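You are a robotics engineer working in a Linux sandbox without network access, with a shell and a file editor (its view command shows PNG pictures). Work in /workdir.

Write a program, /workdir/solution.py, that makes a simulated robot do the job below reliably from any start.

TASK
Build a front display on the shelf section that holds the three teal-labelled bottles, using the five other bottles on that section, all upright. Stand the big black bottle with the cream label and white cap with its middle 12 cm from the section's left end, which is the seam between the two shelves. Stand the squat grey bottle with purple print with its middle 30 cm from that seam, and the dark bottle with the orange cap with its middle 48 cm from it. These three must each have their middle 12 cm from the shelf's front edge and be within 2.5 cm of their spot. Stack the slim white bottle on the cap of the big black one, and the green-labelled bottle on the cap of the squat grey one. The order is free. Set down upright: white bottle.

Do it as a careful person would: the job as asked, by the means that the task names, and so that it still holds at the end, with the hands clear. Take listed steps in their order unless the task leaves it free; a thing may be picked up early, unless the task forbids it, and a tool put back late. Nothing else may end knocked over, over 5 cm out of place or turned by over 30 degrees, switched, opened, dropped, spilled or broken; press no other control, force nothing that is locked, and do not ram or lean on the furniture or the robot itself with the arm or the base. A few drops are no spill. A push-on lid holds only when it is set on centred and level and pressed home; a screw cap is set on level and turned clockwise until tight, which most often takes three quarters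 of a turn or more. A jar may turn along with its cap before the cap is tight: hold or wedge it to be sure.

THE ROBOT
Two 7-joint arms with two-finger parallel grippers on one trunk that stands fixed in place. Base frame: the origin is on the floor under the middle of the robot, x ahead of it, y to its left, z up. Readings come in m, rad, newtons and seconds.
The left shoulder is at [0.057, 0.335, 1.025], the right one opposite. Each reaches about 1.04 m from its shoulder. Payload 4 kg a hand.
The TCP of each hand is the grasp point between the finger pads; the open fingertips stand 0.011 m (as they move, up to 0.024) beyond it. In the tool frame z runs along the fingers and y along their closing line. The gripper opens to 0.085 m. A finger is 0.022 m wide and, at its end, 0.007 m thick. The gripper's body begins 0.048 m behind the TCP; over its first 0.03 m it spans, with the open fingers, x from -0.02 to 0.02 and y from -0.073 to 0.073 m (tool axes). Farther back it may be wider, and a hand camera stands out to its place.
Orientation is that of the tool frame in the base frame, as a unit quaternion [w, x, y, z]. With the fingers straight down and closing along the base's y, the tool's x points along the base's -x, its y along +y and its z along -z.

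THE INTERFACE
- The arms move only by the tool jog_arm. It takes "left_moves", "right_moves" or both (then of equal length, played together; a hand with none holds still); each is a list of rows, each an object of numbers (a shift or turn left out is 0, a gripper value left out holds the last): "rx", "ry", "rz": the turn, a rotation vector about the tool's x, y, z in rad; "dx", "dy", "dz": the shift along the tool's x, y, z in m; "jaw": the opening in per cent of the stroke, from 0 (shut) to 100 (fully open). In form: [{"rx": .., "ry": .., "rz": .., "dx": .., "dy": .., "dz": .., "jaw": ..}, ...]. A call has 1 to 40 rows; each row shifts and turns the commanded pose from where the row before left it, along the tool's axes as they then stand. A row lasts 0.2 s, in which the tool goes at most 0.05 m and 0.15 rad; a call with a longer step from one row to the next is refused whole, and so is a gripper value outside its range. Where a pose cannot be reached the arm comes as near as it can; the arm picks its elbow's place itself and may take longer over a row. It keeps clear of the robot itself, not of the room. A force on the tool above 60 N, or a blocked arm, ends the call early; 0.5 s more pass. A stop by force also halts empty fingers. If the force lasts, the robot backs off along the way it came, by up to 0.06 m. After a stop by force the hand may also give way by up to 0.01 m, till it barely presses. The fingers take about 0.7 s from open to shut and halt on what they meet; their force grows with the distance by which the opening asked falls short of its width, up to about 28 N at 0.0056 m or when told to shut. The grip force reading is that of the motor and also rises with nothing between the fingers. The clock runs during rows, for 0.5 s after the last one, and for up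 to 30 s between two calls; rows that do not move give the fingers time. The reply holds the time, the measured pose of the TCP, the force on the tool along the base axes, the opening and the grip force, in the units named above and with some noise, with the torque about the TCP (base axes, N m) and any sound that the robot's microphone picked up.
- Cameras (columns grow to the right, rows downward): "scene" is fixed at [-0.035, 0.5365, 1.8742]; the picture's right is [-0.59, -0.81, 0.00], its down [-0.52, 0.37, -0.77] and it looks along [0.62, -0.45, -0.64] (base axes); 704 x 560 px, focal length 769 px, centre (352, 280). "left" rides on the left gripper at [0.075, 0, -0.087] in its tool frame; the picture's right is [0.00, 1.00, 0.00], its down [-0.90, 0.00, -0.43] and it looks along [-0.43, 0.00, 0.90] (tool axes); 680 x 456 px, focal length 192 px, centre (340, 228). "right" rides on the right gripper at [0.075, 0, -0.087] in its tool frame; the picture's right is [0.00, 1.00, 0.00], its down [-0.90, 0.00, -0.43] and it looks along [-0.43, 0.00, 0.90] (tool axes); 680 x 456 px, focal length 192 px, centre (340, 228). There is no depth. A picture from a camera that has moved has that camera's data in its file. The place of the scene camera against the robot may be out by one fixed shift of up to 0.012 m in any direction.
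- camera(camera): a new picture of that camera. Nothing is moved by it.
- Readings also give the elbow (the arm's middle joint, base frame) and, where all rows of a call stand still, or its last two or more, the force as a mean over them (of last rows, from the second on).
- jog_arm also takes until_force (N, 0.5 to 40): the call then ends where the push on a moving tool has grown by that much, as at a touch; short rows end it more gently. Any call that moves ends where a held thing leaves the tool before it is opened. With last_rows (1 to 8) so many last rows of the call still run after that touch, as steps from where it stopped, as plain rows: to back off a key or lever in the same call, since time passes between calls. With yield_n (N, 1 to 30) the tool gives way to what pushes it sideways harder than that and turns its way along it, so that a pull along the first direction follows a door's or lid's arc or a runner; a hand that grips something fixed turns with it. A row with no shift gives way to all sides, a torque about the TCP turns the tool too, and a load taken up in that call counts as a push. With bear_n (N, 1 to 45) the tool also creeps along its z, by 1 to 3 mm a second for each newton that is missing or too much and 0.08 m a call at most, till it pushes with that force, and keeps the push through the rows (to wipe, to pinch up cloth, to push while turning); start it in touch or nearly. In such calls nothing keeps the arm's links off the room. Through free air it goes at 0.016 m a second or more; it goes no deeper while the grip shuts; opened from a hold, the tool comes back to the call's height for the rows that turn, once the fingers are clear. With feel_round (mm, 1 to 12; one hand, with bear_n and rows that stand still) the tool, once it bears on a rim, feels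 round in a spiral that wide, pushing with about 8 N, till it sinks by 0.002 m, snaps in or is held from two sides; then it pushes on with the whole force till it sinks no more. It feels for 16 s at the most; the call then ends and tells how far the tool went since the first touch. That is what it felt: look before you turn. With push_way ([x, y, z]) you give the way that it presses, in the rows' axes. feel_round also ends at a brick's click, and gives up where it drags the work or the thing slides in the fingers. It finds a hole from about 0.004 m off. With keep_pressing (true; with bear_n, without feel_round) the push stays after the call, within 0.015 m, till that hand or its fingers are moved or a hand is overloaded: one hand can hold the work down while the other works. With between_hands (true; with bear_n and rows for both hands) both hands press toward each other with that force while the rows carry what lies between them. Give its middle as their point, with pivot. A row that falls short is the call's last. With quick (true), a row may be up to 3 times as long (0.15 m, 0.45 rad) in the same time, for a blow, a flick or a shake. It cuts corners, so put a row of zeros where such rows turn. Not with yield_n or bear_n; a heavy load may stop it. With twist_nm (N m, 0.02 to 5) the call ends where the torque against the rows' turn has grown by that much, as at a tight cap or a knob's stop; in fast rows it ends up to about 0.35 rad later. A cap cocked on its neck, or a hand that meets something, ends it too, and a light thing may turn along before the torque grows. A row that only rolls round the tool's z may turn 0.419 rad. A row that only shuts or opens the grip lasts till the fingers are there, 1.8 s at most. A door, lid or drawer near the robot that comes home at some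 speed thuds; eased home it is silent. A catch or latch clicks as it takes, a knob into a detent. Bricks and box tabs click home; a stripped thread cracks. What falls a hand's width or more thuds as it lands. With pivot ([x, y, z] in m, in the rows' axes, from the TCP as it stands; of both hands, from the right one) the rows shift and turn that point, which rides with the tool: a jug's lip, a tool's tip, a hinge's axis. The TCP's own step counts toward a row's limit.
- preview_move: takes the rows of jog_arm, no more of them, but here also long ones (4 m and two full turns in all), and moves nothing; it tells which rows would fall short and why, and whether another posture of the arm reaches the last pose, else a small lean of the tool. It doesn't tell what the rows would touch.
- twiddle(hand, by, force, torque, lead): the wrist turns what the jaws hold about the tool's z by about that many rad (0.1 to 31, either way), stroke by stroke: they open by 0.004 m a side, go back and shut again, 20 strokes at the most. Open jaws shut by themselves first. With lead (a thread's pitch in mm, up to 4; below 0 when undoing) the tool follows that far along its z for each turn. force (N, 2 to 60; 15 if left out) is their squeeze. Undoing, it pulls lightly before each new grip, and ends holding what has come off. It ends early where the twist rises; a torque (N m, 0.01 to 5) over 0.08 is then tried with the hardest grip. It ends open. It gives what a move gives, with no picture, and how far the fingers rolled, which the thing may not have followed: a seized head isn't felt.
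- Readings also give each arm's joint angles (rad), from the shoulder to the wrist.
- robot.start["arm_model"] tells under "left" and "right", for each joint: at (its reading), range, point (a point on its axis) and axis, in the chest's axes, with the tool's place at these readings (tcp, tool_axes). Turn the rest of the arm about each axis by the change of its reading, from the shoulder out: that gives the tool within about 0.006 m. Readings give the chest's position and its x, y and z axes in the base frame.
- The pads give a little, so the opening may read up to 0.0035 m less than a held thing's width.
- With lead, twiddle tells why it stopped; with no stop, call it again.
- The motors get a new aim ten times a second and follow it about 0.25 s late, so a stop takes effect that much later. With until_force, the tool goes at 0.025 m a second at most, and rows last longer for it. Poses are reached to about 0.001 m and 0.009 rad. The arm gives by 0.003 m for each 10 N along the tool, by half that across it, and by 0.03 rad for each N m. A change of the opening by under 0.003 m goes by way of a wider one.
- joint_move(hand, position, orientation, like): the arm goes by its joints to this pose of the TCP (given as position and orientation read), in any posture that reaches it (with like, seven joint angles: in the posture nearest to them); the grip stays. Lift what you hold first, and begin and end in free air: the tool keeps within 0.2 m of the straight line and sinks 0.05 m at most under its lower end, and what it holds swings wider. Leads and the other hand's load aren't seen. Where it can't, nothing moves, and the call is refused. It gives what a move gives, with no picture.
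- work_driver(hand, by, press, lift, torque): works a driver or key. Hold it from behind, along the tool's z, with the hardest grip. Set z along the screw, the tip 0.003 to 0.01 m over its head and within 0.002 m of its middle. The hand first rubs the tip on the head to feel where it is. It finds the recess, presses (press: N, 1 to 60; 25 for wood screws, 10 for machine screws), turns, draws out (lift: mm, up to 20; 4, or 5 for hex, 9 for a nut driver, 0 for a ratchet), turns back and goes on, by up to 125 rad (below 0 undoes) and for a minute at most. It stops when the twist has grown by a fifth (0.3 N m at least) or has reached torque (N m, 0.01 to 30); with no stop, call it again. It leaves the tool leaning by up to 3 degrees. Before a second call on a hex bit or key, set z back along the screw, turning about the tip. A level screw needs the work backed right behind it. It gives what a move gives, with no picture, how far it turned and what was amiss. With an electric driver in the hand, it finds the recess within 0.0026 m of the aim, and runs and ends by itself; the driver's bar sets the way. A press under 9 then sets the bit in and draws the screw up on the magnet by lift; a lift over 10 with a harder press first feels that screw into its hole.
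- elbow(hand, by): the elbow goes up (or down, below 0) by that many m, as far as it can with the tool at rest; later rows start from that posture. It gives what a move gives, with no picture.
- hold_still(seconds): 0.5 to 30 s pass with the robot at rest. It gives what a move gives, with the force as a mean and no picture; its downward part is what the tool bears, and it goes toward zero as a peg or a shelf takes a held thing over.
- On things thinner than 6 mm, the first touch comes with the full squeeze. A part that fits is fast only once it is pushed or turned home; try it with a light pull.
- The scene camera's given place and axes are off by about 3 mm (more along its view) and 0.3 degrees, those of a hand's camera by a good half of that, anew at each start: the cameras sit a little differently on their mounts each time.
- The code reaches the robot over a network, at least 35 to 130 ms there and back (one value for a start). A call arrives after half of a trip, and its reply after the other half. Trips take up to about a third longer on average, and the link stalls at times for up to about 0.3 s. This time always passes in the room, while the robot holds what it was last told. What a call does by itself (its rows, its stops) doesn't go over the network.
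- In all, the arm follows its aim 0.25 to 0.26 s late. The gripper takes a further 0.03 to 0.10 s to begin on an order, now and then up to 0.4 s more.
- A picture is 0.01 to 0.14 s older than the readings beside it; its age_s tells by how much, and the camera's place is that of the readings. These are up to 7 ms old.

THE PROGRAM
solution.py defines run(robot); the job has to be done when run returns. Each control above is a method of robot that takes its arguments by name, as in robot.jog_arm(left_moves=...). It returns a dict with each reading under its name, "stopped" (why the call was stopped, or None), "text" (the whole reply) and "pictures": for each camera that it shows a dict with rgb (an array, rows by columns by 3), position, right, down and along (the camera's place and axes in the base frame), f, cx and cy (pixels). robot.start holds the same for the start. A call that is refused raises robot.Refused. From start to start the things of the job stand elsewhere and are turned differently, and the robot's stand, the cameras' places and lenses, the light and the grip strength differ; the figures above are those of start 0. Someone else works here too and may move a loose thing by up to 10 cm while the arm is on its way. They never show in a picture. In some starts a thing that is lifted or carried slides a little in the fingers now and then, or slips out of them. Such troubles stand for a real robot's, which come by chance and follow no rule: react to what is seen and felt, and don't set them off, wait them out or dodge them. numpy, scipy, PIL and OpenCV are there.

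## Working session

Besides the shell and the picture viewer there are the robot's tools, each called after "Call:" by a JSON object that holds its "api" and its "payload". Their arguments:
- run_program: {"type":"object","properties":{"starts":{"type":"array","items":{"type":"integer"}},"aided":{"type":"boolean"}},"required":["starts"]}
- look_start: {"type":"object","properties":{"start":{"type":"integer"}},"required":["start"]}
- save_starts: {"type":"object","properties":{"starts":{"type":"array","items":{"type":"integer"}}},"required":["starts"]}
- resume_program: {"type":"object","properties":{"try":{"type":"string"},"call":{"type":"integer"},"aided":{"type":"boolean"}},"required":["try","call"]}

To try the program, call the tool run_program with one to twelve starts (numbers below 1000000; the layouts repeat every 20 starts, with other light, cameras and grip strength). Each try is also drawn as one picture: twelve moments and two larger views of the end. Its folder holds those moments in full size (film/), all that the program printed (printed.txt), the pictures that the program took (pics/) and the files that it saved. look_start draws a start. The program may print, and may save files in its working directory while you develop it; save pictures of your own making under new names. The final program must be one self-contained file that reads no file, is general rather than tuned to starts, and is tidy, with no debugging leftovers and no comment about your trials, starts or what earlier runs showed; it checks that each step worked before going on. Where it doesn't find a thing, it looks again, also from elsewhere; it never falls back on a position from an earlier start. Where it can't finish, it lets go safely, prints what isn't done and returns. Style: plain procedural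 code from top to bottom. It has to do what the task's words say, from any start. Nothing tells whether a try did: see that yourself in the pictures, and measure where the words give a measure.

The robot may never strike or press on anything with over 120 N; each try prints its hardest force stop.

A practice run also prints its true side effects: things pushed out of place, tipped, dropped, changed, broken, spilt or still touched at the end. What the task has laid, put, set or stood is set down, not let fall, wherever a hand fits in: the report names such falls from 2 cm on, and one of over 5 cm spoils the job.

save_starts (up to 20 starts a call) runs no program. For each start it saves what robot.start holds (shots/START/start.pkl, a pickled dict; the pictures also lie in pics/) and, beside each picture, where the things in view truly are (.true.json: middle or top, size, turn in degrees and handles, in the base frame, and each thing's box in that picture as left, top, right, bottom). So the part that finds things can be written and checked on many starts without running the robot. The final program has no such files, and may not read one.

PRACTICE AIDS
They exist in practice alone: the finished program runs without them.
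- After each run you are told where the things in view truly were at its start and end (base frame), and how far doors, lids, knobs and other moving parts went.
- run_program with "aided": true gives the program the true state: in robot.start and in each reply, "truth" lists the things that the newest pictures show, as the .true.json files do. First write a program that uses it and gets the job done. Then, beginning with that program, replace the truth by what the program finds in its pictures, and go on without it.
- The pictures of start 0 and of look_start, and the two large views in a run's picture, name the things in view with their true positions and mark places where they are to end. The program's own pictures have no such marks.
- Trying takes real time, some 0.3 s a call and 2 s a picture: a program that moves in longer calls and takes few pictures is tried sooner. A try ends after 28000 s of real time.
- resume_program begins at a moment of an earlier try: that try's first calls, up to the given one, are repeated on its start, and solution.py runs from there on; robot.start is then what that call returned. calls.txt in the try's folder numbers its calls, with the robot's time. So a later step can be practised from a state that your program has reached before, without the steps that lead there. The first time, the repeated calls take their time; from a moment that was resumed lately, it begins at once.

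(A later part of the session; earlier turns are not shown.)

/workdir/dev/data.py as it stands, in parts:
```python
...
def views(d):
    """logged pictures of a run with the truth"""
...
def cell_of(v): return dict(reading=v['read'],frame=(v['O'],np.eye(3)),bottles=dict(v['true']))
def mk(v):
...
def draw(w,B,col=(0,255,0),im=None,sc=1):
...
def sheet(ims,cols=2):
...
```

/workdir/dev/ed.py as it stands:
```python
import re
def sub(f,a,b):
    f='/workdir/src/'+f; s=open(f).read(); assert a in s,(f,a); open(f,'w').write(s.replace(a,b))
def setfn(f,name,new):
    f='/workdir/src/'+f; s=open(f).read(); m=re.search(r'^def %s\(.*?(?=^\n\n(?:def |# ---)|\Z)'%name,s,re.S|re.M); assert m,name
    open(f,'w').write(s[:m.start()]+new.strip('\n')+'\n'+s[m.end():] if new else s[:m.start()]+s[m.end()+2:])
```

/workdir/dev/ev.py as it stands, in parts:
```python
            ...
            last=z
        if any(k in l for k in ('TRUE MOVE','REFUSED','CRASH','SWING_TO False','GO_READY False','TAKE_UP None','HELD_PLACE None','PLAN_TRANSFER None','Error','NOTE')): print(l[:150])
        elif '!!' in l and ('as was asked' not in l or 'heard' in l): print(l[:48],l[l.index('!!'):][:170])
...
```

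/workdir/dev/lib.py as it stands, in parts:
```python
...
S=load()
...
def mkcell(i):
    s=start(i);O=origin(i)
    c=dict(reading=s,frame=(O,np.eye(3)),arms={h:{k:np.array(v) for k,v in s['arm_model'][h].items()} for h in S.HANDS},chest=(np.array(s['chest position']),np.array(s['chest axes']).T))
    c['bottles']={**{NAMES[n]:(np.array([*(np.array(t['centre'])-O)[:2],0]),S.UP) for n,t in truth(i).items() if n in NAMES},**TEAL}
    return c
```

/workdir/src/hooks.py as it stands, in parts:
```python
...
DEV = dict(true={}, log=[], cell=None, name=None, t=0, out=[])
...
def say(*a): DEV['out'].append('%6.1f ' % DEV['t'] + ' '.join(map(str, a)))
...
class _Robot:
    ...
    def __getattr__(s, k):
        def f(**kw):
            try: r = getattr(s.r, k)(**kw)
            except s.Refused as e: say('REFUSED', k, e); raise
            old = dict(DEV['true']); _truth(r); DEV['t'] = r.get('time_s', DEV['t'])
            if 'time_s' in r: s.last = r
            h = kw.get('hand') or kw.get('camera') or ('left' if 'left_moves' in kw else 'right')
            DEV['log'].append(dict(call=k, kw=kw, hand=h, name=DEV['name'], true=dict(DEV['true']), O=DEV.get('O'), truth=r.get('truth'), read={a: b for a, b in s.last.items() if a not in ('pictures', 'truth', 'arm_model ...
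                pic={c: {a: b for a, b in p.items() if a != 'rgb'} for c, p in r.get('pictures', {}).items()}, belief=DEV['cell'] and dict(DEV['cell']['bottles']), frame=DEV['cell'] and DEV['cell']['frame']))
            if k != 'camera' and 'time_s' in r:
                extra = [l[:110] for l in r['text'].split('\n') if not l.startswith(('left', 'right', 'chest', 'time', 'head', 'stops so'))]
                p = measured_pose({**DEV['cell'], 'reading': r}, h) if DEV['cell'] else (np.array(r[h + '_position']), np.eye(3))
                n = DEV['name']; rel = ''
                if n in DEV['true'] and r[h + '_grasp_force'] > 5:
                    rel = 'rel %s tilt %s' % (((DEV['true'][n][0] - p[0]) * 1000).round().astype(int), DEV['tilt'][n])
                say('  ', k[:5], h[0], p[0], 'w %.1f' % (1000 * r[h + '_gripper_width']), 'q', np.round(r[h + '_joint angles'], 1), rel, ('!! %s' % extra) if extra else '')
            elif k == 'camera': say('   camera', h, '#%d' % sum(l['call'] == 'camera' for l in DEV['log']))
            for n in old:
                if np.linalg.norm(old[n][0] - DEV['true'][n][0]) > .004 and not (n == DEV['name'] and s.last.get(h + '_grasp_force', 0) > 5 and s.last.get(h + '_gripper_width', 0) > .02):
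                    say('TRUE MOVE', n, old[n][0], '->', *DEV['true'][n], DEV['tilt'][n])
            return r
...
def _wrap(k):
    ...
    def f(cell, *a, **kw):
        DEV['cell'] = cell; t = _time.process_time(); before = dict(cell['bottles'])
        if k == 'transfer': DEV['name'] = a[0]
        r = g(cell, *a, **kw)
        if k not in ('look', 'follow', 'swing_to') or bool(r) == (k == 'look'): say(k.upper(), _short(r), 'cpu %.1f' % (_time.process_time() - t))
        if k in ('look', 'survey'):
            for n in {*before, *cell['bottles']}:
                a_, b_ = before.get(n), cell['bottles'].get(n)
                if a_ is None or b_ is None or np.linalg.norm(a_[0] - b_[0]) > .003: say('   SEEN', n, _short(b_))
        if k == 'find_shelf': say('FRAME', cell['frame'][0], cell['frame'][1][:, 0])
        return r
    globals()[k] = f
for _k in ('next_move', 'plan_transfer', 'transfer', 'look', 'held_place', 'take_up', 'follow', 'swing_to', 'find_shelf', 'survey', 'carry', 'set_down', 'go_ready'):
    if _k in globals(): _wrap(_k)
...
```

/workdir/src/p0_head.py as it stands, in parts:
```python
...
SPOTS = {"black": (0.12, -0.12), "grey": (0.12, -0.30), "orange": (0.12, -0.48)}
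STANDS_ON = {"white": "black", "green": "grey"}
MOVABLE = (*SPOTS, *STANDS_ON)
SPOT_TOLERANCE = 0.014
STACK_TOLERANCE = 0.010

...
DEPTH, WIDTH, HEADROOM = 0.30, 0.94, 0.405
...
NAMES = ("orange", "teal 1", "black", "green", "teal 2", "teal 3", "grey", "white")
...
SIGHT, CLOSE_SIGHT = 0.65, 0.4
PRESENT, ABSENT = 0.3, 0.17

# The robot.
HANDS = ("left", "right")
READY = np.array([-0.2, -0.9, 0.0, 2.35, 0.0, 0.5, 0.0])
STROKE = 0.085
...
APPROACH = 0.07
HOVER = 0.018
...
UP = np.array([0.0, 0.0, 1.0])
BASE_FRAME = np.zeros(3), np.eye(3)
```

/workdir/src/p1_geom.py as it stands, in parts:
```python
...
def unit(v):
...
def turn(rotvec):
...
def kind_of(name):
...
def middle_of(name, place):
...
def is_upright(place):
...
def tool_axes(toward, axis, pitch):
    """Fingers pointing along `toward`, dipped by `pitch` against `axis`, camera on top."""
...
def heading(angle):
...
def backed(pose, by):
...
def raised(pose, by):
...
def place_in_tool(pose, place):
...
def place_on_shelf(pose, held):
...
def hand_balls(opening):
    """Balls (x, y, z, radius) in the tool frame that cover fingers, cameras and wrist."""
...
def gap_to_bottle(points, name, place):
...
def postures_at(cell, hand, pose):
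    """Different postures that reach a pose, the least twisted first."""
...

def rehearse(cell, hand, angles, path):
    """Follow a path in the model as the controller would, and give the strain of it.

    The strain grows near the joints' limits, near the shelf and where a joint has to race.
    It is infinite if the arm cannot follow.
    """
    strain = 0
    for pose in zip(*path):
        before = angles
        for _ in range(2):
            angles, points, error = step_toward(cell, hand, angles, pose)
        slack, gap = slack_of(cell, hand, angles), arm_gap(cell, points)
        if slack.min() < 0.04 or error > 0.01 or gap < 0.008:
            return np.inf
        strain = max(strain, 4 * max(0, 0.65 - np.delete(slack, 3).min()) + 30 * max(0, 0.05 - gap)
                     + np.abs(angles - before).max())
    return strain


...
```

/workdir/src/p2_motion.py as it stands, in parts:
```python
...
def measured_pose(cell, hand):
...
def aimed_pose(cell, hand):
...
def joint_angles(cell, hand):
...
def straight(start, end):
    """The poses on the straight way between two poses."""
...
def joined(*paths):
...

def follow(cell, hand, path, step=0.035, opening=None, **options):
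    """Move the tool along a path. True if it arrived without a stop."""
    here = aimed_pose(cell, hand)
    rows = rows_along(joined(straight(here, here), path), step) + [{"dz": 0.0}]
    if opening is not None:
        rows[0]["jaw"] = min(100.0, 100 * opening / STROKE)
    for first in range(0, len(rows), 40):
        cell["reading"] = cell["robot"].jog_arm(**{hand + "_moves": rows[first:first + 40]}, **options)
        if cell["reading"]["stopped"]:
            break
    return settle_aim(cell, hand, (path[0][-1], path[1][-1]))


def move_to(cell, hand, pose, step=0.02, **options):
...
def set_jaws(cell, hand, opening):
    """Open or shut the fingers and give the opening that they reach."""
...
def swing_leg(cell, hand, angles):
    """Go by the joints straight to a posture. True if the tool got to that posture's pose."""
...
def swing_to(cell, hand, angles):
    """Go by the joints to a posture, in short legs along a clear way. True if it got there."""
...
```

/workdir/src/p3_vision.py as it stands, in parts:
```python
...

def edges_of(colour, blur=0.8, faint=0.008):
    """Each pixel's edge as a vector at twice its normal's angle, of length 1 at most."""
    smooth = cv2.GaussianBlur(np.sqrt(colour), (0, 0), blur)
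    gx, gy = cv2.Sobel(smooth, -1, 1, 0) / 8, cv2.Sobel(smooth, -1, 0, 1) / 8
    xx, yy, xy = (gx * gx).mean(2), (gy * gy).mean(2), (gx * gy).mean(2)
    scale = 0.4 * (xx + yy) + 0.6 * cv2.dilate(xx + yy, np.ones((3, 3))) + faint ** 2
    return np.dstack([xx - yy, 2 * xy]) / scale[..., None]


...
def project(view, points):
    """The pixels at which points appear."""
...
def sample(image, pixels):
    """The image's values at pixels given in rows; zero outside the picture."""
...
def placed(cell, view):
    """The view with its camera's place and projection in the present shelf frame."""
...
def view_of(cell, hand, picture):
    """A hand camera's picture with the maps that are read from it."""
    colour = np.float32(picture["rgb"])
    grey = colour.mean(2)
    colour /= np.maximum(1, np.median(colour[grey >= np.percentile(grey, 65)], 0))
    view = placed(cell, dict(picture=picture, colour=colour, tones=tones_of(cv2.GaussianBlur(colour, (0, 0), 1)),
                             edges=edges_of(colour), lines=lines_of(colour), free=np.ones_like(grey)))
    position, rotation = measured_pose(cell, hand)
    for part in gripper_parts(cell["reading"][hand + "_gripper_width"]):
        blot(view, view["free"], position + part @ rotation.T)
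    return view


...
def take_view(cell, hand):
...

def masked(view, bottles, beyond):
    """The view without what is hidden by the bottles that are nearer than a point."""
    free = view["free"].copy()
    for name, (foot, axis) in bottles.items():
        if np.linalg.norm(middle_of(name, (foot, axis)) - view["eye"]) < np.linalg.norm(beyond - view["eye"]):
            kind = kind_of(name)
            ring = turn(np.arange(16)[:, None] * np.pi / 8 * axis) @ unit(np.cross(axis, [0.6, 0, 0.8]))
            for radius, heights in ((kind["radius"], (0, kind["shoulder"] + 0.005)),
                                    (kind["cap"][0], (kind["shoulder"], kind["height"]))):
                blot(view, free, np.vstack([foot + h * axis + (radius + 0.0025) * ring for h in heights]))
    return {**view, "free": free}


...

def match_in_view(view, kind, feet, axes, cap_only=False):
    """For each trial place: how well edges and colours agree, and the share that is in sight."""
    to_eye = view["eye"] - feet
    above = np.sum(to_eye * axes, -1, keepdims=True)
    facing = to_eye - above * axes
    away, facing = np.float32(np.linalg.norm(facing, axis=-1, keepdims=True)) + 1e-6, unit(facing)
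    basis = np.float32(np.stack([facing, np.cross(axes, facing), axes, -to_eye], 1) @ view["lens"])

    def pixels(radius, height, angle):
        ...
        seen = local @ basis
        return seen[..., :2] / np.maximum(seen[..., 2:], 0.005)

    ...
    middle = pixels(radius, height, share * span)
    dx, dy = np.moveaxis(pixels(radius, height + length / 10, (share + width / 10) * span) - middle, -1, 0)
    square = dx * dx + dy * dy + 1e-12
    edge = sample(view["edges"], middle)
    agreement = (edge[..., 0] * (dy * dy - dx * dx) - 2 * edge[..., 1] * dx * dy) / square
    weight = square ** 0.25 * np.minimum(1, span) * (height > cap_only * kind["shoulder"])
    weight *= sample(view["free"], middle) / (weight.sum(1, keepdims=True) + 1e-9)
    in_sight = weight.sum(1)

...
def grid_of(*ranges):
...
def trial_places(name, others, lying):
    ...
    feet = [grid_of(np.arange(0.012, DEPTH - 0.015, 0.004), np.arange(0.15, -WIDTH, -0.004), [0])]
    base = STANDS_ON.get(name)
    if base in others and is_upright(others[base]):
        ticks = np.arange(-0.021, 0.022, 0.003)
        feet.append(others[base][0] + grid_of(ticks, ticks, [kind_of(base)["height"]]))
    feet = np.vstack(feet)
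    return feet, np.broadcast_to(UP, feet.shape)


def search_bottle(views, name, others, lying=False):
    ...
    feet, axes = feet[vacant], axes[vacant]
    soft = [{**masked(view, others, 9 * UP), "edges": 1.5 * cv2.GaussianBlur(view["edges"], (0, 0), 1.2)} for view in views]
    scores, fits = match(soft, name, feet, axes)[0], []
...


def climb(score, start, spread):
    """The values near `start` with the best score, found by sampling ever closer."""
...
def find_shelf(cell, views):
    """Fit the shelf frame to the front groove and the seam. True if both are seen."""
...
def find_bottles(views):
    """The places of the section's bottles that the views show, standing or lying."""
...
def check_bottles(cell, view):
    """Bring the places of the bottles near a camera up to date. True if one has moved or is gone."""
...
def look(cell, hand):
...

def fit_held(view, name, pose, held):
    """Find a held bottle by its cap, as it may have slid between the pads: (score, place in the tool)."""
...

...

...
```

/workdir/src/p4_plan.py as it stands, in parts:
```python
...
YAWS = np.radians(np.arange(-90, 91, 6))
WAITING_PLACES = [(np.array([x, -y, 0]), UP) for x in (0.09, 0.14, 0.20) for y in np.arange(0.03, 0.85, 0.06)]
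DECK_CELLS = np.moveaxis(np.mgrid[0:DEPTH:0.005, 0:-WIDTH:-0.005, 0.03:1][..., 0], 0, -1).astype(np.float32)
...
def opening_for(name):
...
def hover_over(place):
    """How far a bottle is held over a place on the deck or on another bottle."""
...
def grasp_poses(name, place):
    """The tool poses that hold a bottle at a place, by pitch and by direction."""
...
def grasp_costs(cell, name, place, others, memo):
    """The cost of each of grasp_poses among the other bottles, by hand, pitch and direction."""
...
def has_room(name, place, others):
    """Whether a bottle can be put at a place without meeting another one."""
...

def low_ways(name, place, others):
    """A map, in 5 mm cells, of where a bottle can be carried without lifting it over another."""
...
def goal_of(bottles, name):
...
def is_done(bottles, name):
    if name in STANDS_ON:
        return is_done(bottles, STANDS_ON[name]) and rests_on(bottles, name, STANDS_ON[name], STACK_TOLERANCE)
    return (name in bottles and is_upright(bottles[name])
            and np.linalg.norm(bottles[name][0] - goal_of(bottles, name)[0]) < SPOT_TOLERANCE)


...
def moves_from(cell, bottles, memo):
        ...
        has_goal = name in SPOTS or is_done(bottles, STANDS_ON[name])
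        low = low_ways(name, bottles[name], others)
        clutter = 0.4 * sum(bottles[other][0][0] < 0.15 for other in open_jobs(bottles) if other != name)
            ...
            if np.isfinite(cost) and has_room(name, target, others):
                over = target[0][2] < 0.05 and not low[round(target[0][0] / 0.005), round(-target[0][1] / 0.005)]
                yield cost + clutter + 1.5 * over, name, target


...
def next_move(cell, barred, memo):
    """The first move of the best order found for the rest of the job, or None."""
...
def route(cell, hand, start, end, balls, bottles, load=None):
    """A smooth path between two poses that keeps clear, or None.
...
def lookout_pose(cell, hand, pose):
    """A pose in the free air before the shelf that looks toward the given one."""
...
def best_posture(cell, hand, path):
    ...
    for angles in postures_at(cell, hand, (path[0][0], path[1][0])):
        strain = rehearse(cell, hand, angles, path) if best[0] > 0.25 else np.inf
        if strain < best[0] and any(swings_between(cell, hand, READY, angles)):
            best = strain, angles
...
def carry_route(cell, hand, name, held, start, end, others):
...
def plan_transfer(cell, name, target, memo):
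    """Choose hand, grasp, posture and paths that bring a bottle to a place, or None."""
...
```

```bash
cd /workdir/dev && python3 - <<'E'
from ed import *
sub('p3_vision.py','def edges_of(colour, blur=0.8, faint=0.008):','def edges_of(colour):')
sub('p3_vision.py','np.sqrt(colour), (0, 0), blur)','np.sqrt(colour), (0, 0), 0.8)')
sub('p3_vision.py','+ faint ** 2','+ 0.007 ** 2')
sub('p3_vision.py','dict(picture=picture, colour=colour, tones','dict(picture=picture, tones')
sub('p3_vision.py',', cap_only=False):','):')
sub('p3_vision.py',' * (height > cap_only * kind["shoulder"])','')
setfn('p3_vision.py','fit_held','''
def cap_edges(view, name, pose, held, shifts):
    """The edges seen at many points of a held bottle's cap, for each trial shift of the bottle."""
    kind, (foot, axis) = kind_of(name), held
    (radius, rim), height = kind["cap"], kind["height"]
    top = grid_of(np.linspace(0.004, radius + 0.001, 7), np.arange(0, 2 * np.pi, 0.25), [height])
    side = grid_of([radius], np.linspace(-0.9, 0.9, 15), np.linspace(rim - 0.003, height, 10))
    r, angle, h = np.vstack([top, side]).T
    ways = np.array([np.cross([0, 1, 0], axis), [0, 1, 0], axis])
    points = foot + (np.c_[r * np.cos(angle), r * np.sin(angle), h] + shifts[:, None]) @ ways
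    pixels = project(view, place_on_shelf(pose, (points, axis))[0])
    return unit(sample(cv2.GaussianBlur(view["edges"], (0, 0), 1.5), pixels).reshape(len(shifts), -1))


def slide_of(view, name, pose, held, first_edges):
    """How far a bottle has slid toward its foot since it was gripped: (likeness, distance)."""
    shifts = grid_of(np.arange(-0.008, 0.0081, 0.001), [0], np.arange(-0.06, 0.015, 0.001))
    likeness = cap_edges(view, name, pose, held, shifts) @ first_edges
    return likeness.max(), -shifts[likeness.argmax(), 2]
''')
E
cat > v5.py <<'E'
from data import *
sh=S.grid_of(np.arange(-0.008, 0.0081, 0.001), [0], np.arange(-0.06, 0.015, 0.001))
for d in sys.argv[1:]:
    R=[];ref=None
    for v in views(d):
        if not v['held']: ref=None; continue
        n=v['held'];pose=S.measured_pose(cell_of(v),v['hand']); tr=S.place_in_tool(pose,v['true'][n]); w=mk(v)
        if ref is None: h0=tr; ref=S.cap_edges(w,n,pose,h0,np.zeros((1,3)))[0]; continue
        s,sl=S.slide_of(w,n,pose,h0,ref); t=(h0[0]-tr[0])@h0[1]
        far=(S.cap_edges(w,n,pose,h0,sh)@ref)[np.abs(-sh[:,2]-t)>.006].max()
        R.append((s,s-far,1000*(sl-t)))
        if t>.003 or abs(sl-t)>.002 or s<.6: print('   ',v['k'],n,np.round(R[-1],2),'true %.0f'%(1000*t))
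    R=np.array(R);print(d[-7:],len(R),R.min(0).round(2),np.median(R,0).round(2),R.max(0).round(2))
E
python3 v5.py ../runs/006* ../runs/005_start9
```

```text
    13 orange [ 0.8   0.14 -0.29] true 3
    24 green [ 0.54  0.16 -1.11] true 0
    25 green [ 0.49  0.13 -0.6 ] true -0
    26 green [ 0.49  0.15 -0.11] true 0
    27 green [ 0.49  0.17 -1.01] true 0
    37 black [ 0.54  0.08 -3.3 ] true 0
    73 green [0.65 0.   7.61] true 2
    74 green [0.63 0.   6.6 ] true 2
    75 green [0.66 0.   6.2 ] true 3
_start1 25 [ 0.49  0.   -3.3 ] [ 0.73  0.14 -0.11] [0.89 0.27 7.61]
    36 green [0.54 0.06 2.21] true -0
    37 green [0.53 0.08 0.01] true -0
    38 green [0.55 0.1  0.01] true -0
    53 white [0.83 0.03 2.4 ] true 1
    54 white [0.82 0.04 3.3 ] true 1
_start3 26 [ 0.53  0.02 -0.71] [0.83 0.11 0.02] [0.94 0.17 3.3 ]
    58 grey [0.68 0.04 2.07] true 26
    59 grey [0.7  0.05 0.28] true 27
    60 grey [0.72 0.05 1.48] true 27
    61 grey [0.74 0.06 0.78] true 26
    62 grey [0.74 0.04 2.27] true 26
_start4 24 [ 0.68  0.03 -0.79] [0.82 0.11 0.29] [0.88 0.19 2.27]
    74 green [0.65 0.   2.56] true -1
_start5 25 [ 0.65  0.   -1.5 ] [0.79 0.11 0.3 ] [0.92 0.23 2.56]
    47 white [0.81 0.07 2.4 ] true -0
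    49 white [0.66 0.04 2.12] true 4
_start6 24 [ 0.66  0.04 -0.8 ] [0.83 0.14 0.5 ] [0.91 0.23 2.4 ]
_start7 27 [ 0.7   0.04 -1.19] [0.8  0.14 0.39] [0.9  0.23 1.99]
    35 black [0.62 0.09 2.01] true -0
    46 white [0.81 0.06 2.69] true -1
    47 white [0.61 0.03 3.8 ] true -1
    48 white [0.42 0.08 1.71] true -1
    49 white [0.45 0.1  0.31] true -0
_start8 24 [ 0.42  0.03 -0.19] [0.88 0.12 0.55] [0.92 0.19 3.8 ]
    23 black [0.5  0.06 1.39] true 24
    24 black [0.55 0.09 0.77] true 23
    25 black [ 0.59  0.09 -2.62] true 24
    35 green [ 0.5   0.2  -0.31] true 0
    36 green [0.39 0.16 0.98] true 0
    37 green [0.28 0.16 1.18] true 1
    38 green [0.29 0.16 0.78] true 0
    73 green [ 0.41  0.   14.6 ] true 0
    74 green [ 0.46  0.   10.2 ] true 4
    75 green [0.45 0.02 0.89] true 4
    76 green [ 0.44  0.   23.09] true 4
_start9 26 [ 0.28  0.   -2.62] [0.77 0.11 0.9 ] [ 0.91  0.26 23.09]
    24 green [ 0.43  0.13 -1.  ] true -0
    38 grey [ 0.76  0.15 -0.7 ] true 7
    45 green [  0.64   0.   -10.11] true 27
_start9 6 [  0.43   0.   -10.11] [ 0.77  0.11 -0.64] [0.82 0.15 0.1 ]
```

```bash
cd /workdir/dev && cat > v6.py <<'E'
from data import *
ims=[];e=[]
for a in sys.argv[1:]:
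    d,k=a.split(':'); v=views('../runs/'+d)[int(k)]; w=mk(v); w['free']+=1
    ims.append(draw(w,{},sc=1.5)[255:555,410:610]); E=w['edges']
    h=np.dstack([(np.arctan2(E[...,1],E[...,0])/np.pi*90)%180,0*E[...,0]+255,np.linalg.norm(E,axis=2)*255]).astype(np.uint8)
    e.append(cv2.resize(cv2.cvtColor(h,cv2.COLOR_HSV2BGR),None,fx=1.5,fy=1.5)[255:555,410:610])
sheet(ims+e,len(e))
E
python3 v6.py 006_start9:71 006_start9:73 006_start9:76 005_start9:44 005_start9:45 006_start1:73 006_start3:54
```

```text
(no output)
```

View /tmp/m.png

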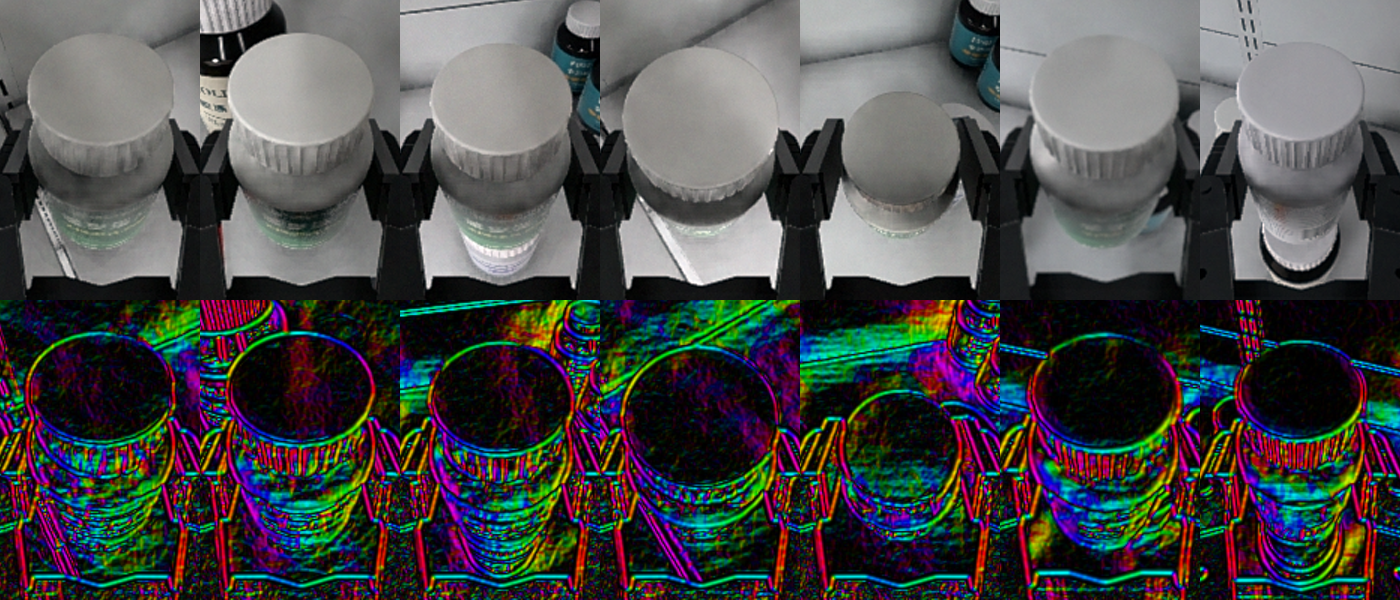

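```bash
cd /workdir/dev && python3 - <<'E'
from ed import *
setfn('p3_vision.py','slide_of','')
setfn('p3_vision.py','cap_edges','''
def find_cap(view, name, pose, held):
    """Find a held bottle's cap as a smooth disc with a sharp rim: (score, its middle in the tool frame)."""
    kind, (foot, axis) = kind_of(name), held
    ways = np.array([np.cross([0, 1, 0], axis), [0, 1, 0], axis])
    top = foot + kind["height"] * axis
    ring = (kind["cap"][0] - 0.0003) * heading(np.linspace(0, 2 * np.pi, 48, endpoint=False))
    busy = cv2.GaussianBlur(np.square(view["edges"]).sum(2), (0, 0), 2)

    def score(shifts, edges=view["edges"]):
        rim = np.float32(project(view, pose[0] + (top + (shifts[:, None] + ring) @ ways) @ pose[1].T))
        sharp = agreement_of(sample(edges, rim), np.roll(rim, 1, 1) - np.roll(rim, -1, 1))
        inside = [sample(busy, share * rim + (1 - share) * rim.mean(1, keepdims=True)) for share in (0.7, 0.85)]
        return (sharp - np.mean(inside, 0)).mean(1) - np.abs(shifts) @ [4, 4, 0.5]

    shifts = grid_of(np.arange(-0.012, 0.013, 0.001), np.arange(-0.004, 0.005, 0.001), np.arange(-0.06, 0.03, 0.002))
    start = shifts[score(shifts, 2 * cv2.GaussianBlur(view["edges"], (0, 0), 1.5)).argmax()]
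    shift, best = climb(score, start, 0.001)
    return best, top + shift @ ways
''')
sub('p3_vision.py','''    dx, dy = np.moveaxis(pixels(radius, height + length / 10, (share + width / 10) * span) - middle, -1, 0)
    square = dx * dx + dy * dy + 1e-12
    edge = sample(view["edges"], middle)
    agreement = (edge[..., 0] * (dy * dy - dx * dx) - 2 * edge[..., 1] * dx * dy) / square
    weight = square ** 0.25 * np.minimum(1, span)
''','''    tangents = pixels(radius, height + length / 10, (share + width / 10) * span) - middle
    agreement = agreement_of(sample(view["edges"], middle), tangents)
    weight = np.sqrt(np.hypot(tangents[..., 0], tangents[..., 1])) * np.minimum(1, span)
''')
sub('p3_vision.py','def match_in_view(','''def agreement_of(edges, tangents):
    """1 where a sharp edge runs along the tangent, -1 where it runs across it."""
    dx, dy = tangents[..., 0], tangents[..., 1]
    return (edges[..., 0] * (dy * dy - dx * dx) - 2 * edges[..., 1] * dx * dy) / (dx * dx + dy * dy + 1e-12)


def match_in_view(''')
s=open('/workdir/src/p3_vision.py').read(); open('/workdir/src/p3_vision.py','w').write(s.rstrip('\n')+'\n')
E
cat > v5.py <<'E'
from data import *
for d in sys.argv[1:]:
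    R=[];ref=None;t0=time.time()
    for v in views(d):
        if not v['held']: ref=None; continue
        n=v['held'];pose=S.measured_pose(cell_of(v),v['hand']); tr=S.place_in_tool(pose,v['true'][n]); w=mk(v)
        if ref is None: h0=tr; ref=S.find_cap(w,n,pose,h0)[1]
        s,top=S.find_cap(w,n,pose,h0); t=(h0[0]-tr[0])@h0[1]; sl=(ref-top)@h0[1]
        R.append((s,1000*(sl-t),1000*(top-ref)@np.cross([0,1,0],h0[1]),1000*((ref-h0[0])@h0[1]-S.kind_of(n)['height'])))
        if abs(sl-t)>.002 or s<.25: print('   ',v['k'],n,np.round(R[-1],2),'true %.0f'%(1000*t))
    R=np.array(R);print(d[-7:],len(R),R.min(0).round(2),np.median(R,0).round(2),R.max(0).round(2),'%.2f'%((time.time()-t0)/len(R)))
E
python3 v5.py ../runs/006* ../runs/005_start9
```

```text
_start1 31 [ 0.51 -0.81 -1.54 -0.97] [0.7  0.   0.   0.65] [0.82 1.87 2.27 2.6 ] 0.12
_start3 32 [ 0.55 -0.87 -1.65 -4.71] [ 0.71  0.17 -0.05 -3.6 ] [0.81 0.82 0.56 2.69] 0.12
_start4 30 [ 0.53 -1.53 -0.63 -0.95] [ 0.74 -0.09  0.    1.02] [0.82 0.84 1.22 2.86] 0.12
    73 green [ 0.66  2.09  0.36 -3.2 ] true -0
    74 green [ 0.57  2.19  0.16 -3.2 ] true -1
_start5 31 [ 0.48 -0.43 -1.59 -3.79] [ 0.67  0.31 -0.15 -2.87] [ 0.79  2.19  1.45 -0.03] 0.13
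    47 white [ 0.37  2.44 -1.84  1.49] true -0
_start6 30 [ 0.37 -0.7  -3.71  0.32] [ 0.74  0.   -0.02  1.49] [0.83 2.44 0.18 3.2 ] 0.13
_start7 33 [ 0.44 -0.63 -1.58 -2.8 ] [ 0.71  0.17 -0.13 -0.14] [0.8  0.88 0.12 2.47] 0.13
    47 white [ 0.51  3.45 -2.7   0.07] true -1
    48 white [ 0.55  2.28 -1.83  0.07] true -1
_start8 30 [ 0.51 -0.49 -2.7  -0.7 ] [ 0.7   0.08 -0.02  1.2 ] [0.82 3.45 0.49 5.83] 0.13
_start9 32 [ 0.49 -1.05 -4.45 -2.3 ] [ 0.66  0.   -0.23 -1.98] [0.8  1.62 1.08 3.59] 0.13
_start9 12 [ 0.53 -0.71 -2.   -2.8 ] [ 0.71  0.    0.   -2.04] [0.78 1.45 0.55 3.52] 0.16
```

```bash
cd /workdir/dev && python3 - <<'E'
from ed import *
sub('p0_head.py','STACK_TOLERANCE = 0.010','STACK_TOLERANCE = 0.012')
sub('p3_vision.py','def masked(view, bottles, beyond):','def masked(view, bottles, beyond=np.inf):')
sub('p3_vision.py','masked(view, others, 9 * UP)','masked(view, others)')
sub('p3_vision.py','''    base = STANDS_ON.get(name)
    if base in others and is_upright(others[base]):
        ticks = np.arange(-0.021, 0.022, 0.003)
        feet.append(others[base][0] + grid_of(ticks, ticks, [kind_of(base)["height"]]))
''','''    if name in STANDS_ON:
        base, ticks = STANDS_ON[name], np.arange(-0.024, 0.025, 0.003)
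        x, y = others[base][0][:2] if base in others else SPOTS[base]
        feet.append(grid_of(x + ticks, y + ticks, [kind_of(base)["height"]]))
''')
setfn('p4_plan.py','low_ways','''
def carry_costs(name, place, others):
    """A map, in 5 mm cells, of the cost of carrying a bottle along the front edge or over other bottles."""
    radius = kind_of(name)["radius"]
    gap = np.min([gap_to_bottle(DECK_CELLS, *other) for other in others.items()], 0) - radius
    distance = np.linalg.norm(DECK_CELLS[..., :2] - place[0][:2], axis=-1)
    costs = 0
    for nearest, cost in ((0.065 + radius, 1.3), (0.04, 2.0)):
        free = (gap > 0.014) & (DECK_CELLS[..., 0] > nearest) & (DECK_CELLS[..., 0] < DEPTH - radius - 0.012)
        regions = cv2.connectedComponents((free | (distance < 0.022)).astype(np.uint8))[1]
        costs = costs + cost * (regions != regions.flat[distance.argmin()])
    return costs
''')
sub('p4_plan.py','low = low_ways(name, bottles[name], others)','detours = carry_costs(name, bottles[name], others)')
sub('p4_plan.py','''                over = target[0][2] < 0.05 and not low[round(target[0][0] / 0.005), round(-target[0][1] / 0.005)]
                yield cost + clutter + 1.5 * over, name, target
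''','''                row, column = np.abs(target[0][:2] / 0.005).round().astype(int)
                around = 16 * (target[0][2] > 0.05)
                detour = detours[row - around:row + around + 1, column - around:column + around + 1].min()
                yield cost + clutter + detour, name, target
''')
sub('p4_plan.py','for x in (0.09, 0.14, 0.20)','for x in (0.11, 0.17, 0.23)')
sub('p4_plan.py','''        strain = rehearse(cell, hand, angles, path) if best[0] > 0.25 else np.inf
''','''        if best[0] < 0.25 or any(np.abs(angles - other).max() < 0.3 for other in cell["unreached"][hand]):
            continue
        strain = rehearse(cell, hand, angles, path)
''')
open('/workdir/src/p4_plan.py','a').write('''

def plan_round(cell):
    """The next bottle to move, its target and the plan for it, or None."""
    memo, barred = {}, set()
    for _ in range(6):
        move = next_move(cell, barred, memo)
        if not move:
            break
        plan = plan_transfer(cell, *move, memo)
        if plan:
            return (*move, plan)
        barred.add((move[0], move[1][0].tobytes()))
    return None


def spare_places(cell, grip):
    """Free places near a held bottle to stand it on, each with the tool's rotation there."""
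    name, pose, memo, options = grip["name"], aimed_pose(cell, grip["hand"]), {}, []
    foot = place_on_shelf(pose, grip["held"])[0]
    below = np.array([np.clip(foot[0], 0.1, DEPTH - 0.04), foot[1], 0]), UP
    yaw = np.arctan2(pose[1][1, 2], pose[1][0, 2])
    for place in [below] + WAITING_PLACES:
        costs = grasp_costs(cell, name, place, cell["bottles"], memo)[HANDS.index(grip["hand"]), grip["pitch"]]
        costs = costs + np.abs(YAWS - yaw) + 10 * np.linalg.norm(place[0] - foot)
        if np.isfinite(costs.min()) and has_room(name, place, cell["bottles"]):
            options.append((costs.min(), place, grasp_poses(name, place)[1][grip["pitch"], costs.argmin()]))
    return [option[1:] for option in sorted(options, key=lambda option: option[0])]
''')
open('/workdir/src/p5_job.py','w').write('''

# ---------------------------------------------------------------- handling a bottle

def stages_of(path, length):
    """Cut a path into equal stages of at most this length."""
    gone = np.r_[0, np.cumsum(np.linalg.norm(np.diff(path[0], axis=0), axis=1))]
    cuts = np.searchsorted(gone, np.linspace(0, gone[-1], 2 + int(gone[-1] / length))[:-1]).tolist() + [len(gone)]
    return [(path[0][a:b + 1], path[1][a:b + 1]) for a, b in zip(cuts, cuts[1:])]


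def go_ready(cell, hand):
    """Draw a hand out of the shelf and bring its arm to the ready posture. True if it is there."""
    for _ in range(3):
        if np.abs(joint_angles(cell, hand) - READY).max() < 0.3:
            return True
        here = aimed_pose(cell, hand)
        if here[0][0] > 0.02 or here[0][2] < 0.17:
            balls = hand_balls(cell["reading"][hand + "_gripper_width"])
            path = route(cell, hand, here, lookout_pose(cell, hand, here), balls, cell["bottles"])
            follow(cell, hand, path or straight(here, backed(here, 0.04)))
            look(cell, hand)
        if swing_to(cell, hand, READY):
            return True
    return False


def take_up(cell, name, plan):
    """Reach for a bottle, looking on the way, and grip it. Gives the grip, or None."""
    hand, grasp, source = plan["hand"], plan["grasp"], cell["bottles"][name]
    if not swing_to(cell, hand, plan["posture"]):
        cell["unreached"][hand].append(plan["posture"])
        return None
    set_jaws(cell, hand, opening_for(name))
    for stage in stages_of(plan["reach"], 0.13):
        if look(cell, hand) or not follow(cell, hand, stage):
            return None
    if look(cell, hand):
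        return None
    grasp = grasp[0] + middle_of(name, cell["bottles"][name]) - middle_of(name, source), grasp[1]
    near = backed(grasp, APPROACH)
    if follow(cell, hand, straight(near, grasp), 0.015) and not look(cell, hand):
        if abs(set_jaws(cell, hand, 0) - 2 * kind_of(name)["radius"]) < 0.005:
            pose = measured_pose(cell, hand)
            foot, axis = place_in_tool(pose, cell["bottles"].pop(name))
            held = foot * [1, 0, 1], unit(axis * [1, 0, 1])
            cap = find_cap(take_view(cell, hand), name, pose, held)[1]
            return dict(hand=hand, name=name, pitch=plan["pitch"], held=held, cap=cap, slid=0)
        cell["missing"].add(name)
        set_jaws(cell, hand, opening_for(name))
    move_to(cell, hand, near, 0.015)
    return None


def still_held(cell, grip):
    return cell["reading"][grip["hand"] + "_gripper_width"] > 0.02


def check_grip(cell, grip):
    """Look at the held bottle and those around it. True if none has slid, slipped out or moved."""
    if not still_held(cell, grip):
        return False
    name, (foot, axis) = grip["name"], grip["held"]
    view, pose = take_view(cell, grip["hand"]), measured_pose(cell, grip["hand"])
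    score, cap = find_cap(view, name, pose, grip["held"])
    slid = (grip["cap"] - cap) @ axis
    steady = score < PRESENT or abs(slid) < 0.004
    if not steady:
        grip.update(held=(foot - slid * axis, axis), cap=cap, slid=grip["slid"] + slid)
    moved = check_bottles(cell, masked(view, {name: place_on_shelf(pose, grip["held"])}))
    return steady and not moved


def foot_height(cell, grip):
    return place_on_shelf(measured_pose(cell, grip["hand"]), grip["held"])[0][2]


def pose_for(held, target, rotation):
    """The pose, turned nearly as given, that brings a held bottle to a place."""
    rotation = turn(np.cross(rotation @ held[1], target[1])) @ rotation
    return target[0] - rotation @ held[0], rotation


def present_target(cell, grip, target):
    """The target as things now stand: None if it is taken, its base is off or the grip too poor to stack."""
    name, bottles = grip["name"], cell["bottles"]
    if target[0][2] < 0.05:
        return target if has_room(name, target, bottles) else None
    sound = is_done(bottles, STANDS_ON[name]) and not cell["missing"]
    firm = grip["slid"] < 0.012 or foot_height(cell, grip) > 0.07
    return goal_of(bottles, name) if sound and firm else None


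def carry(cell, grip, target, rotation):
    """Bring a held bottle over a place, checking it after each stage. Gives that place, or None."""
    hand, stages = grip["hand"], []
    for _ in range(16):
        target = still_held(cell, grip) and present_target(cell, grip, target)
        if not target:
            break
        if not stages:
            here = aimed_pose(cell, hand)
            clear = raised(here, max(0, HOVER - foot_height(cell, grip)))
            hover = raised(pose_for(grip["held"], target, rotation), hover_over(target))
            path = carry_route(cell, hand, grip["name"], grip["held"], clear, hover, cell["bottles"])
            if path is None or np.isinf(rehearse(cell, hand, joint_angles(cell, hand), path, strict=False)):
                break
            stages = stages_of(joined(straight(here, clear), path), 0.13)
        moved = follow(cell, hand, stages.pop(0), 0.022)
        if not check_grip(cell, grip) or not moved:
            stages = []
        elif not stages:
            return present_target(cell, grip, target)
    return None


def set_down(cell, grip, target, rotation):
    """Carry a bottle to a place and lower it till it is felt to stand. True if it does so at the right height."""
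    hand = grip["hand"]
    for _ in range(2):
        target = carry(cell, grip, target, rotation)
        if not target:
            break
        release = pose_for(grip["held"], target, rotation)
        hover = raised(release, hover_over(target))
        follow(cell, hand, straight(hover, raised(release, -0.012)), 0.003, until_force=3)
        check_grip(cell, grip)
        if not still_held(cell, grip):
            break
        if cell["reading"]["stopped"] and abs(foot_height(cell, grip) - target[0][2]) < 0.008:
            return True
        move_to(cell, hand, hover, 0.01)
    return False


def let_go(cell, grip):
    """Open the fingers, draw them back and look at the bottle."""
    hand, name = grip["hand"], grip["name"]
    foot = place_on_shelf(measured_pose(cell, hand), grip["held"])[0]
    foot[2] = kind_of(STANDS_ON[name])["height"] if name in STANDS_ON and foot[2] > 0.05 else 0
    if not still_held(cell, grip):
        cell["missing"].add(name)
    cell["bottles"][name] = foot, UP
    set_jaws(cell, hand, opening_for(name))
    move_to(cell, hand, backed(aimed_pose(cell, hand), APPROACH), 0.015)
    look(cell, hand)


def transfer(cell, name, target, plan):
    """Move a bottle to its target or, if that fails on the way, stand it on a free place."""
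    hand, source = plan["hand"], cell["bottles"][name]
    grip = take_up(cell, name, plan)
    if not grip:
        return
    move_to(cell, hand, raised(aimed_pose(cell, hand), hover_over(source)), 0.008)
    check_grip(cell, grip)
    standing = set_down(cell, grip, target, plan["release"][1])
    for choice in range(5):
        spare = spare_places(cell, grip)[choice:] if still_held(cell, grip) and not standing else []
        if spare:
            standing = set_down(cell, grip, *spare[0])
    if still_held(cell, grip) and not standing:
        move_to(cell, hand, raised(aimed_pose(cell, hand), -0.01 - foot_height(cell, grip)), 0.004, until_force=3)
    let_go(cell, grip)


# ---------------------------------------------------------------- the job

def views_from(cell, lookouts):
    """Pictures from before the shelf; each hand's lookouts are given as (place along the shelf, yaw)."""
    views = []
    for hand in HANDS:
        for y, yaw in lookouts[hand]:
            pose = lookout_pose(cell, hand, (np.array([0.1, y, 0]), tool_axes(heading(yaw), UP, 0.4)))
            if any(swing_to(cell, hand, angles) for angles in postures_at(cell, hand, pose)[:2]):
                views.append(take_view(cell, hand))
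        go_ready(cell, hand)
    return views


def survey(cell, views):
    """Find all bottles afresh; look from further places if one is not seen."""
    views = [placed(cell, view) for view in views]
    found = find_bottles(views)
    if len(found) < len(NAMES):
        found = find_bottles(views + views_from(cell, FURTHER_LOOKOUTS))
    unseen = {name + " unseen": place for name, place in cell["bottles"].items() if name in NAMES and name not in found}
    cell["bottles"], cell["missing"] = {**found, **unseen}, set()


def face_shelf(cell):
    """Bring both arms to the ready posture and find the section. Gives the views taken, or None."""
    for hand in HANDS:
        position, rotation = aimed_pose(cell, hand)
        move_to(cell, hand, (np.array([0.27, *position[1:]]), rotation), 0.035)
        if not swing_leg(cell, hand, READY):
            swing_leg(cell, hand, (joint_angles(cell, hand) + READY) / 2)
            if not swing_leg(cell, hand, READY):
                return None
    views = [take_view(cell, hand) for hand in HANDS]
    for glance in GLANCES:
        if find_shelf(cell, views):
            views += views_from(cell, LOOKOUTS)
            return views if find_shelf(cell, views) else None
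        for hand in HANDS:
            swing_leg(cell, hand, READY + glance)
        views = [take_view(cell, hand) for hand in HANDS]
    return None


def build_display(cell):
    """Move one bottle after another, till a fresh survey leaves nothing that can be done."""
    surveyed = True
    for _ in range(24):
        move = None if cell["missing"] else plan_round(cell)
        if move:
            transfer(cell, *move)
        elif surveyed:
            return
        else:
            survey(cell, [take_view(cell, hand) for hand in HANDS] + views_from(cell, LOOKOUTS))
        surveyed = not move
        if not all([go_ready(cell, hand) for hand in HANDS]):
            print("Stopped: an arm could not be brought back from the shelf.")
            return


def run(robot):
    start = robot.start
    cell = dict(robot=robot, reading=start, frame=BASE_FRAME, bottles={}, missing=set(),
                chest=(np.array(start["chest position"]), np.array(start["chest axes"]).T),
                unreached={hand: [] for hand in HANDS}, arms={}, aim={})
    for hand in HANDS:
        cell["arms"][hand] = {key: np.array(value) for key, value in start["arm_model"][hand].items()}
        cell["aim"][hand] = measured_pose(cell, hand)
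    views = face_shelf(cell)
    if not views:
        print("Nothing done: the shelf section with the teal bottles was not found.")
        return
    survey(cell, views)
    build_display(cell)
    left_over = [name for name in MOVABLE if not is_done(cell["bottles"], name)]
    print("Not in place: " + ", ".join(left_over) + "." if left_over else "The display is built.")
''')
sub('p0_head.py','''PRESENT, ABSENT = 0.3, 0.17
''','''PRESENT, ABSENT = 0.3, 0.17
LOOKOUTS = {"left": [(-0.05, 0), (-0.24, 0)], "right": [(-0.68, 0), (-0.48, 0)]}
FURTHER_LOOKOUTS = {"left": [(0, -0.5), (-0.36, -0.3)], "right": [(-0.8, 0.4), (-0.38, 0.4)]}
GLANCES = [(pan, 0, 0, 0, 0, tilt, 0) for pan, tilt in ((0, 0.25), (-0.3, 0), (0.3, -0.2), (0, 0))]
''')
sub('p1_geom.py','def rehearse(cell, hand, angles, path):','def rehearse(cell, hand, angles, path, strict=True):')
sub('p1_geom.py','''    It is infinite if the arm cannot follow.''','''    It is infinite if the arm cannot follow or, when strict, barely can.''')
sub('p1_geom.py','if slack.min() < 0.04 or error > 0.01 or gap < 0.008:','if gap < -0.005 or error > 0.05 or strict and (slack.min() < 0.04 or error > 0.01 or gap < 0.008):')
sub('p2_motion.py','''    if opening is not None:
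        rows[0]["jaw"] = min(100.0, 100 * opening / STROKE)
''','')
sub('p2_motion.py','step=0.035, opening=None, **options','step=0.035, **options')
sub('hooks.py',"'held_place', 'take_up'","'check_grip', 'take_up'")
sub('hooks.py',"if k not in ('look', 'follow', 'swing_to')","if k not in ('look', 'follow', 'swing_to', 'go_ready', 'check_grip')")
sub('hooks.py',"if k in ('look', 'survey'):","""if k == 'check_grip' and not r: say('NOTE slid %.3f' % a[0]['slid'])
        if k in ('look', 'check_grip') and cell['missing']: say('NOTE missing', cell['missing'])
        if k in ('look', 'survey', 'check_grip'):""")
sub('hooks.py',"> .003: say('   SEEN'","> .005: say('   SEEN'")
sub('hooks.py',"p = measured_pose({**DEV['cell'], 'reading': r}, h) if DEV['cell']","p = measured_pose({**DEV['cell'], 'reading': r, **({'frame': (DEV['O'], np.eye(3))} if 'O' in DEV else {})}, h) if DEV['cell']")
E
sed -i "s/c=dict(reading=s,/c=dict(unreached=dict(left=[],right=[]),reading=s,/" lib.py; sed -i "s/'Error','NOTE'/'Error','NOTE','LOOK True','SET_DOWN False'/" ev.py; cat t3.py; cd ..; ./build.sh hooks.py; cd dev; python3 t3.py | cut -c1-250
```

```text
from lib import *
JOBS=[]
for i in range(20):
    c=mkcell(i);print();print(i,end=' ')
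    while True:
        t=time.time();m=S.next_move(c,(),{})
        if not m: break
        cost=0;n,tg=m;B=c['bottles'];o=S.without(B,n)
        a,b=(S.grasp_costs(c,n,p,o,{}) for p in (B[n],tg));tot=a.min(-1)+b.min(-1);h,p=np.unravel_index(tot.argmin(),tot.shape)
        print(n[:4]+('' if S.is_done({**B,n:tg},n) else str(tg[0][:2])),S.HANDS[h][0],*np.degrees([S.PITCHES[p],S.YAWS[a[h,p].argmin()]]).round().astype(int),'%.1f'%(a[h,p].min()+b[h,p].min()),'t%.0f |'%(time.time()-t),end=' ')
        JOBS.append((i,n,dict(B),tg,h,p,a[h,p].argmin(),b[h,p].argmin()));B[n]=tg
pickle.dump(JOBS,open('jobs.pkl','wb'))
1411 ../solution.py

0 oran l 25 -18 0.0 t3 | blac l 25 0 0.0 t2 | gree[ 0.23 -0.03] l 25 -18 0.1 t1 | whit l 25 18 0.1 t1 | grey r 25 0 0.0 t0 | gree l 25 -24 0.0 t0 | 
1 oran l 25 0 0.0 t2 | blac l 25 0 0.0 t2 | gree[ 0.23 -0.03] l 25 -18 0.1 t1 | whit l 35 0 0.2 t1 | grey r 25 0 0.0 t0 | gree l 25 -24 0.1 t0 | 
2 oran l 25 -30 0.0 t5 | blac l 25 0 0.1 t4 | whit l 35 -72 2.5 t2 | gree[ 0.23 -0.03] l 35 -24 0.1 t1 | grey r 25 0 0.0 t0 | gree l 25 -24 0.1 t0 | 
3 oran l 25 18 0.0 t3 | blac l 25 0 0.1 t2 | gree[ 0.23 -0.03] l 25 -12 0.3 t1 | whit l 25 6 0.1 t1 | grey r 25 0 0.0 t0 | gree l 25 -24 0.1 t0 | 
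4 oran l 25 6 0.0 t3 | blac l 25 0 0.0 t2 | gree[ 0.23 -0.03] l 25 -18 0.1 t1 | whit l 35 0 0.2 t1 | grey r 25 0 0.0 t0 | gree l 25 -24 0.0 t0 | 
5 oran l 25 12 0.0 t3 | blac l 25 0 0.0 t2 | gree[ 0.23 -0.03] l 25 -18 0.1 t1 | whit l 35 0 0.2 t1 | grey r 25 0 0.0 t0 | gree l 25 -24 0.0 t0 | 
6 oran l 25 6 0.0 t3 | blac l 25 0 0.0 t2 | gree[ 0.23 -0.03] l 25 -12 0.2 t1 | whit l 25 0 0.0 t1 | grey r 25 0 0.0 t0 | gree l 25 -24 0.0 t0 | 
7 oran l 25 -6 0.0 t3 | blac l 25 0 0.0 t2 | gree[ 0.23 -0.03] l 25 -12 0.3 t1 | whit l 25 0 0.0 t1 | grey r 25 0 0.0 t0 | gree l 25 -24 0.0 t0 | 
8 oran l 25 -24 0.0 t3 | blac l 25 0 0.0 t2 | gree[ 0.23 -0.03] l 25 -12 0.2 t1 | whit l 25 12 0.0 t1 | grey r 25 0 0.0 t0 | gree l 25 -24 0.1 t0 | 
9 grey[ 0.17 -0.27] r 25 0 0.0 t6 | oran l 25 0 0.0 t5 | grey l 25 -12 0.0 t4 | whit[ 0.11 -0.21] l 15 -60 1.0 t3 | blac l 25 0 0.1 t2 | whit l 25 0 0.3 t1 | gree l 45 -42 5.7 t0 | 
10 oran l 25 0 0.0 t3 | blac l 25 0 0.0 t2 | gree[ 0.23 -0.03] l 25 -18 0.1 t1 | whit l 25 12 0.1 t1 | grey r 25 0 0.0 t0 | gree l 25 -24 0.0 t0 | 
11 oran l 25 12 0.0 t3 | blac l 25 0 0.0 t2 | gree[ 0.23 -0.03] l 25 -12 0.2 t1 | whit l 25 6 0.0 t1 | grey r 25 0 0.0 t0 | gree l 25 -24 0.1 t0 | 
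12 oran l 35 -18 0.1 t3 | blac l 35 0 0.1 t2 | gree[ 0.23 -0.03] l 25 -18 0.1 t1 | whit l 25 18 0.1 t1 | grey r 25 -6 0.0 t0 | gree l 25 -30 0.1 t0 | 
13 oran l 25 0 0.0 t4 | blac l 25 0 0.0 t2 | gree[ 0.23 -0.03] l 25 -12 1.2 t1 | whit l 25 0 0.0 t1 | grey r 25 0 0.0 t0 | gree l 25 -24 0.0 t0 | 
14 oran l 25 -6 0.0 t2 | blac l 25 0 0.0 t1 | gree[ 0.23 -0.03] l 25 -12 0.4 t1 | whit l 25 6 0.0 t1 | grey r 25 0 0.0 t0 | gree l 25 -24 0.0 t0 | 
15 oran l 25 0 0.0 t3 | blac l 25 0 0.0 t2 | gree[ 0.23 -0.03] l 25 -18 0.1 t1 | whit l 35 0 0.2 t1 | grey r 25 0 0.0 t0 | gree l 25 -24 0.1 t0 | 
16 oran l 25 -24 0.1 t3 | blac l 25 0 0.0 t2 | gree[ 0.23 -0.03] l 25 -12 0.2 t1 | whit l 25 6 0.0 t1 | grey r 25 0 0.0 t0 | gree l 25 -24 0.0 t0 | 
17 oran l 25 -18 0.1 t3 | blac l 25 0 0.0 t2 | gree[ 0.23 -0.03] l 25 -18 0.1 t1 | whit l 25 12 0.1 t1 | grey r 25 0 0.0 t0 | gree l 25 -24 0.0 t0 | 
18 oran l 25 0 0.0 t3 | blac l 25 0 0.0 t2 | gree[ 0.23 -0.03] l 25 -12 0.2 t1 | whit l 25 6 0.0 t1 | grey r 25 0 0.0 t0 | gree l 25 -24 0.0 t0 | 
19 oran l 25 -6 0.0 t3 | blac l 25 0 0.0 t2 | gree[ 0.23 -0.03] l 25 -24 0.1 t1 | whit l 25 12 0.3 t1 | grey r 25 0 0.0 t0 | gree l 25 -24 0.0 t0 | 
```

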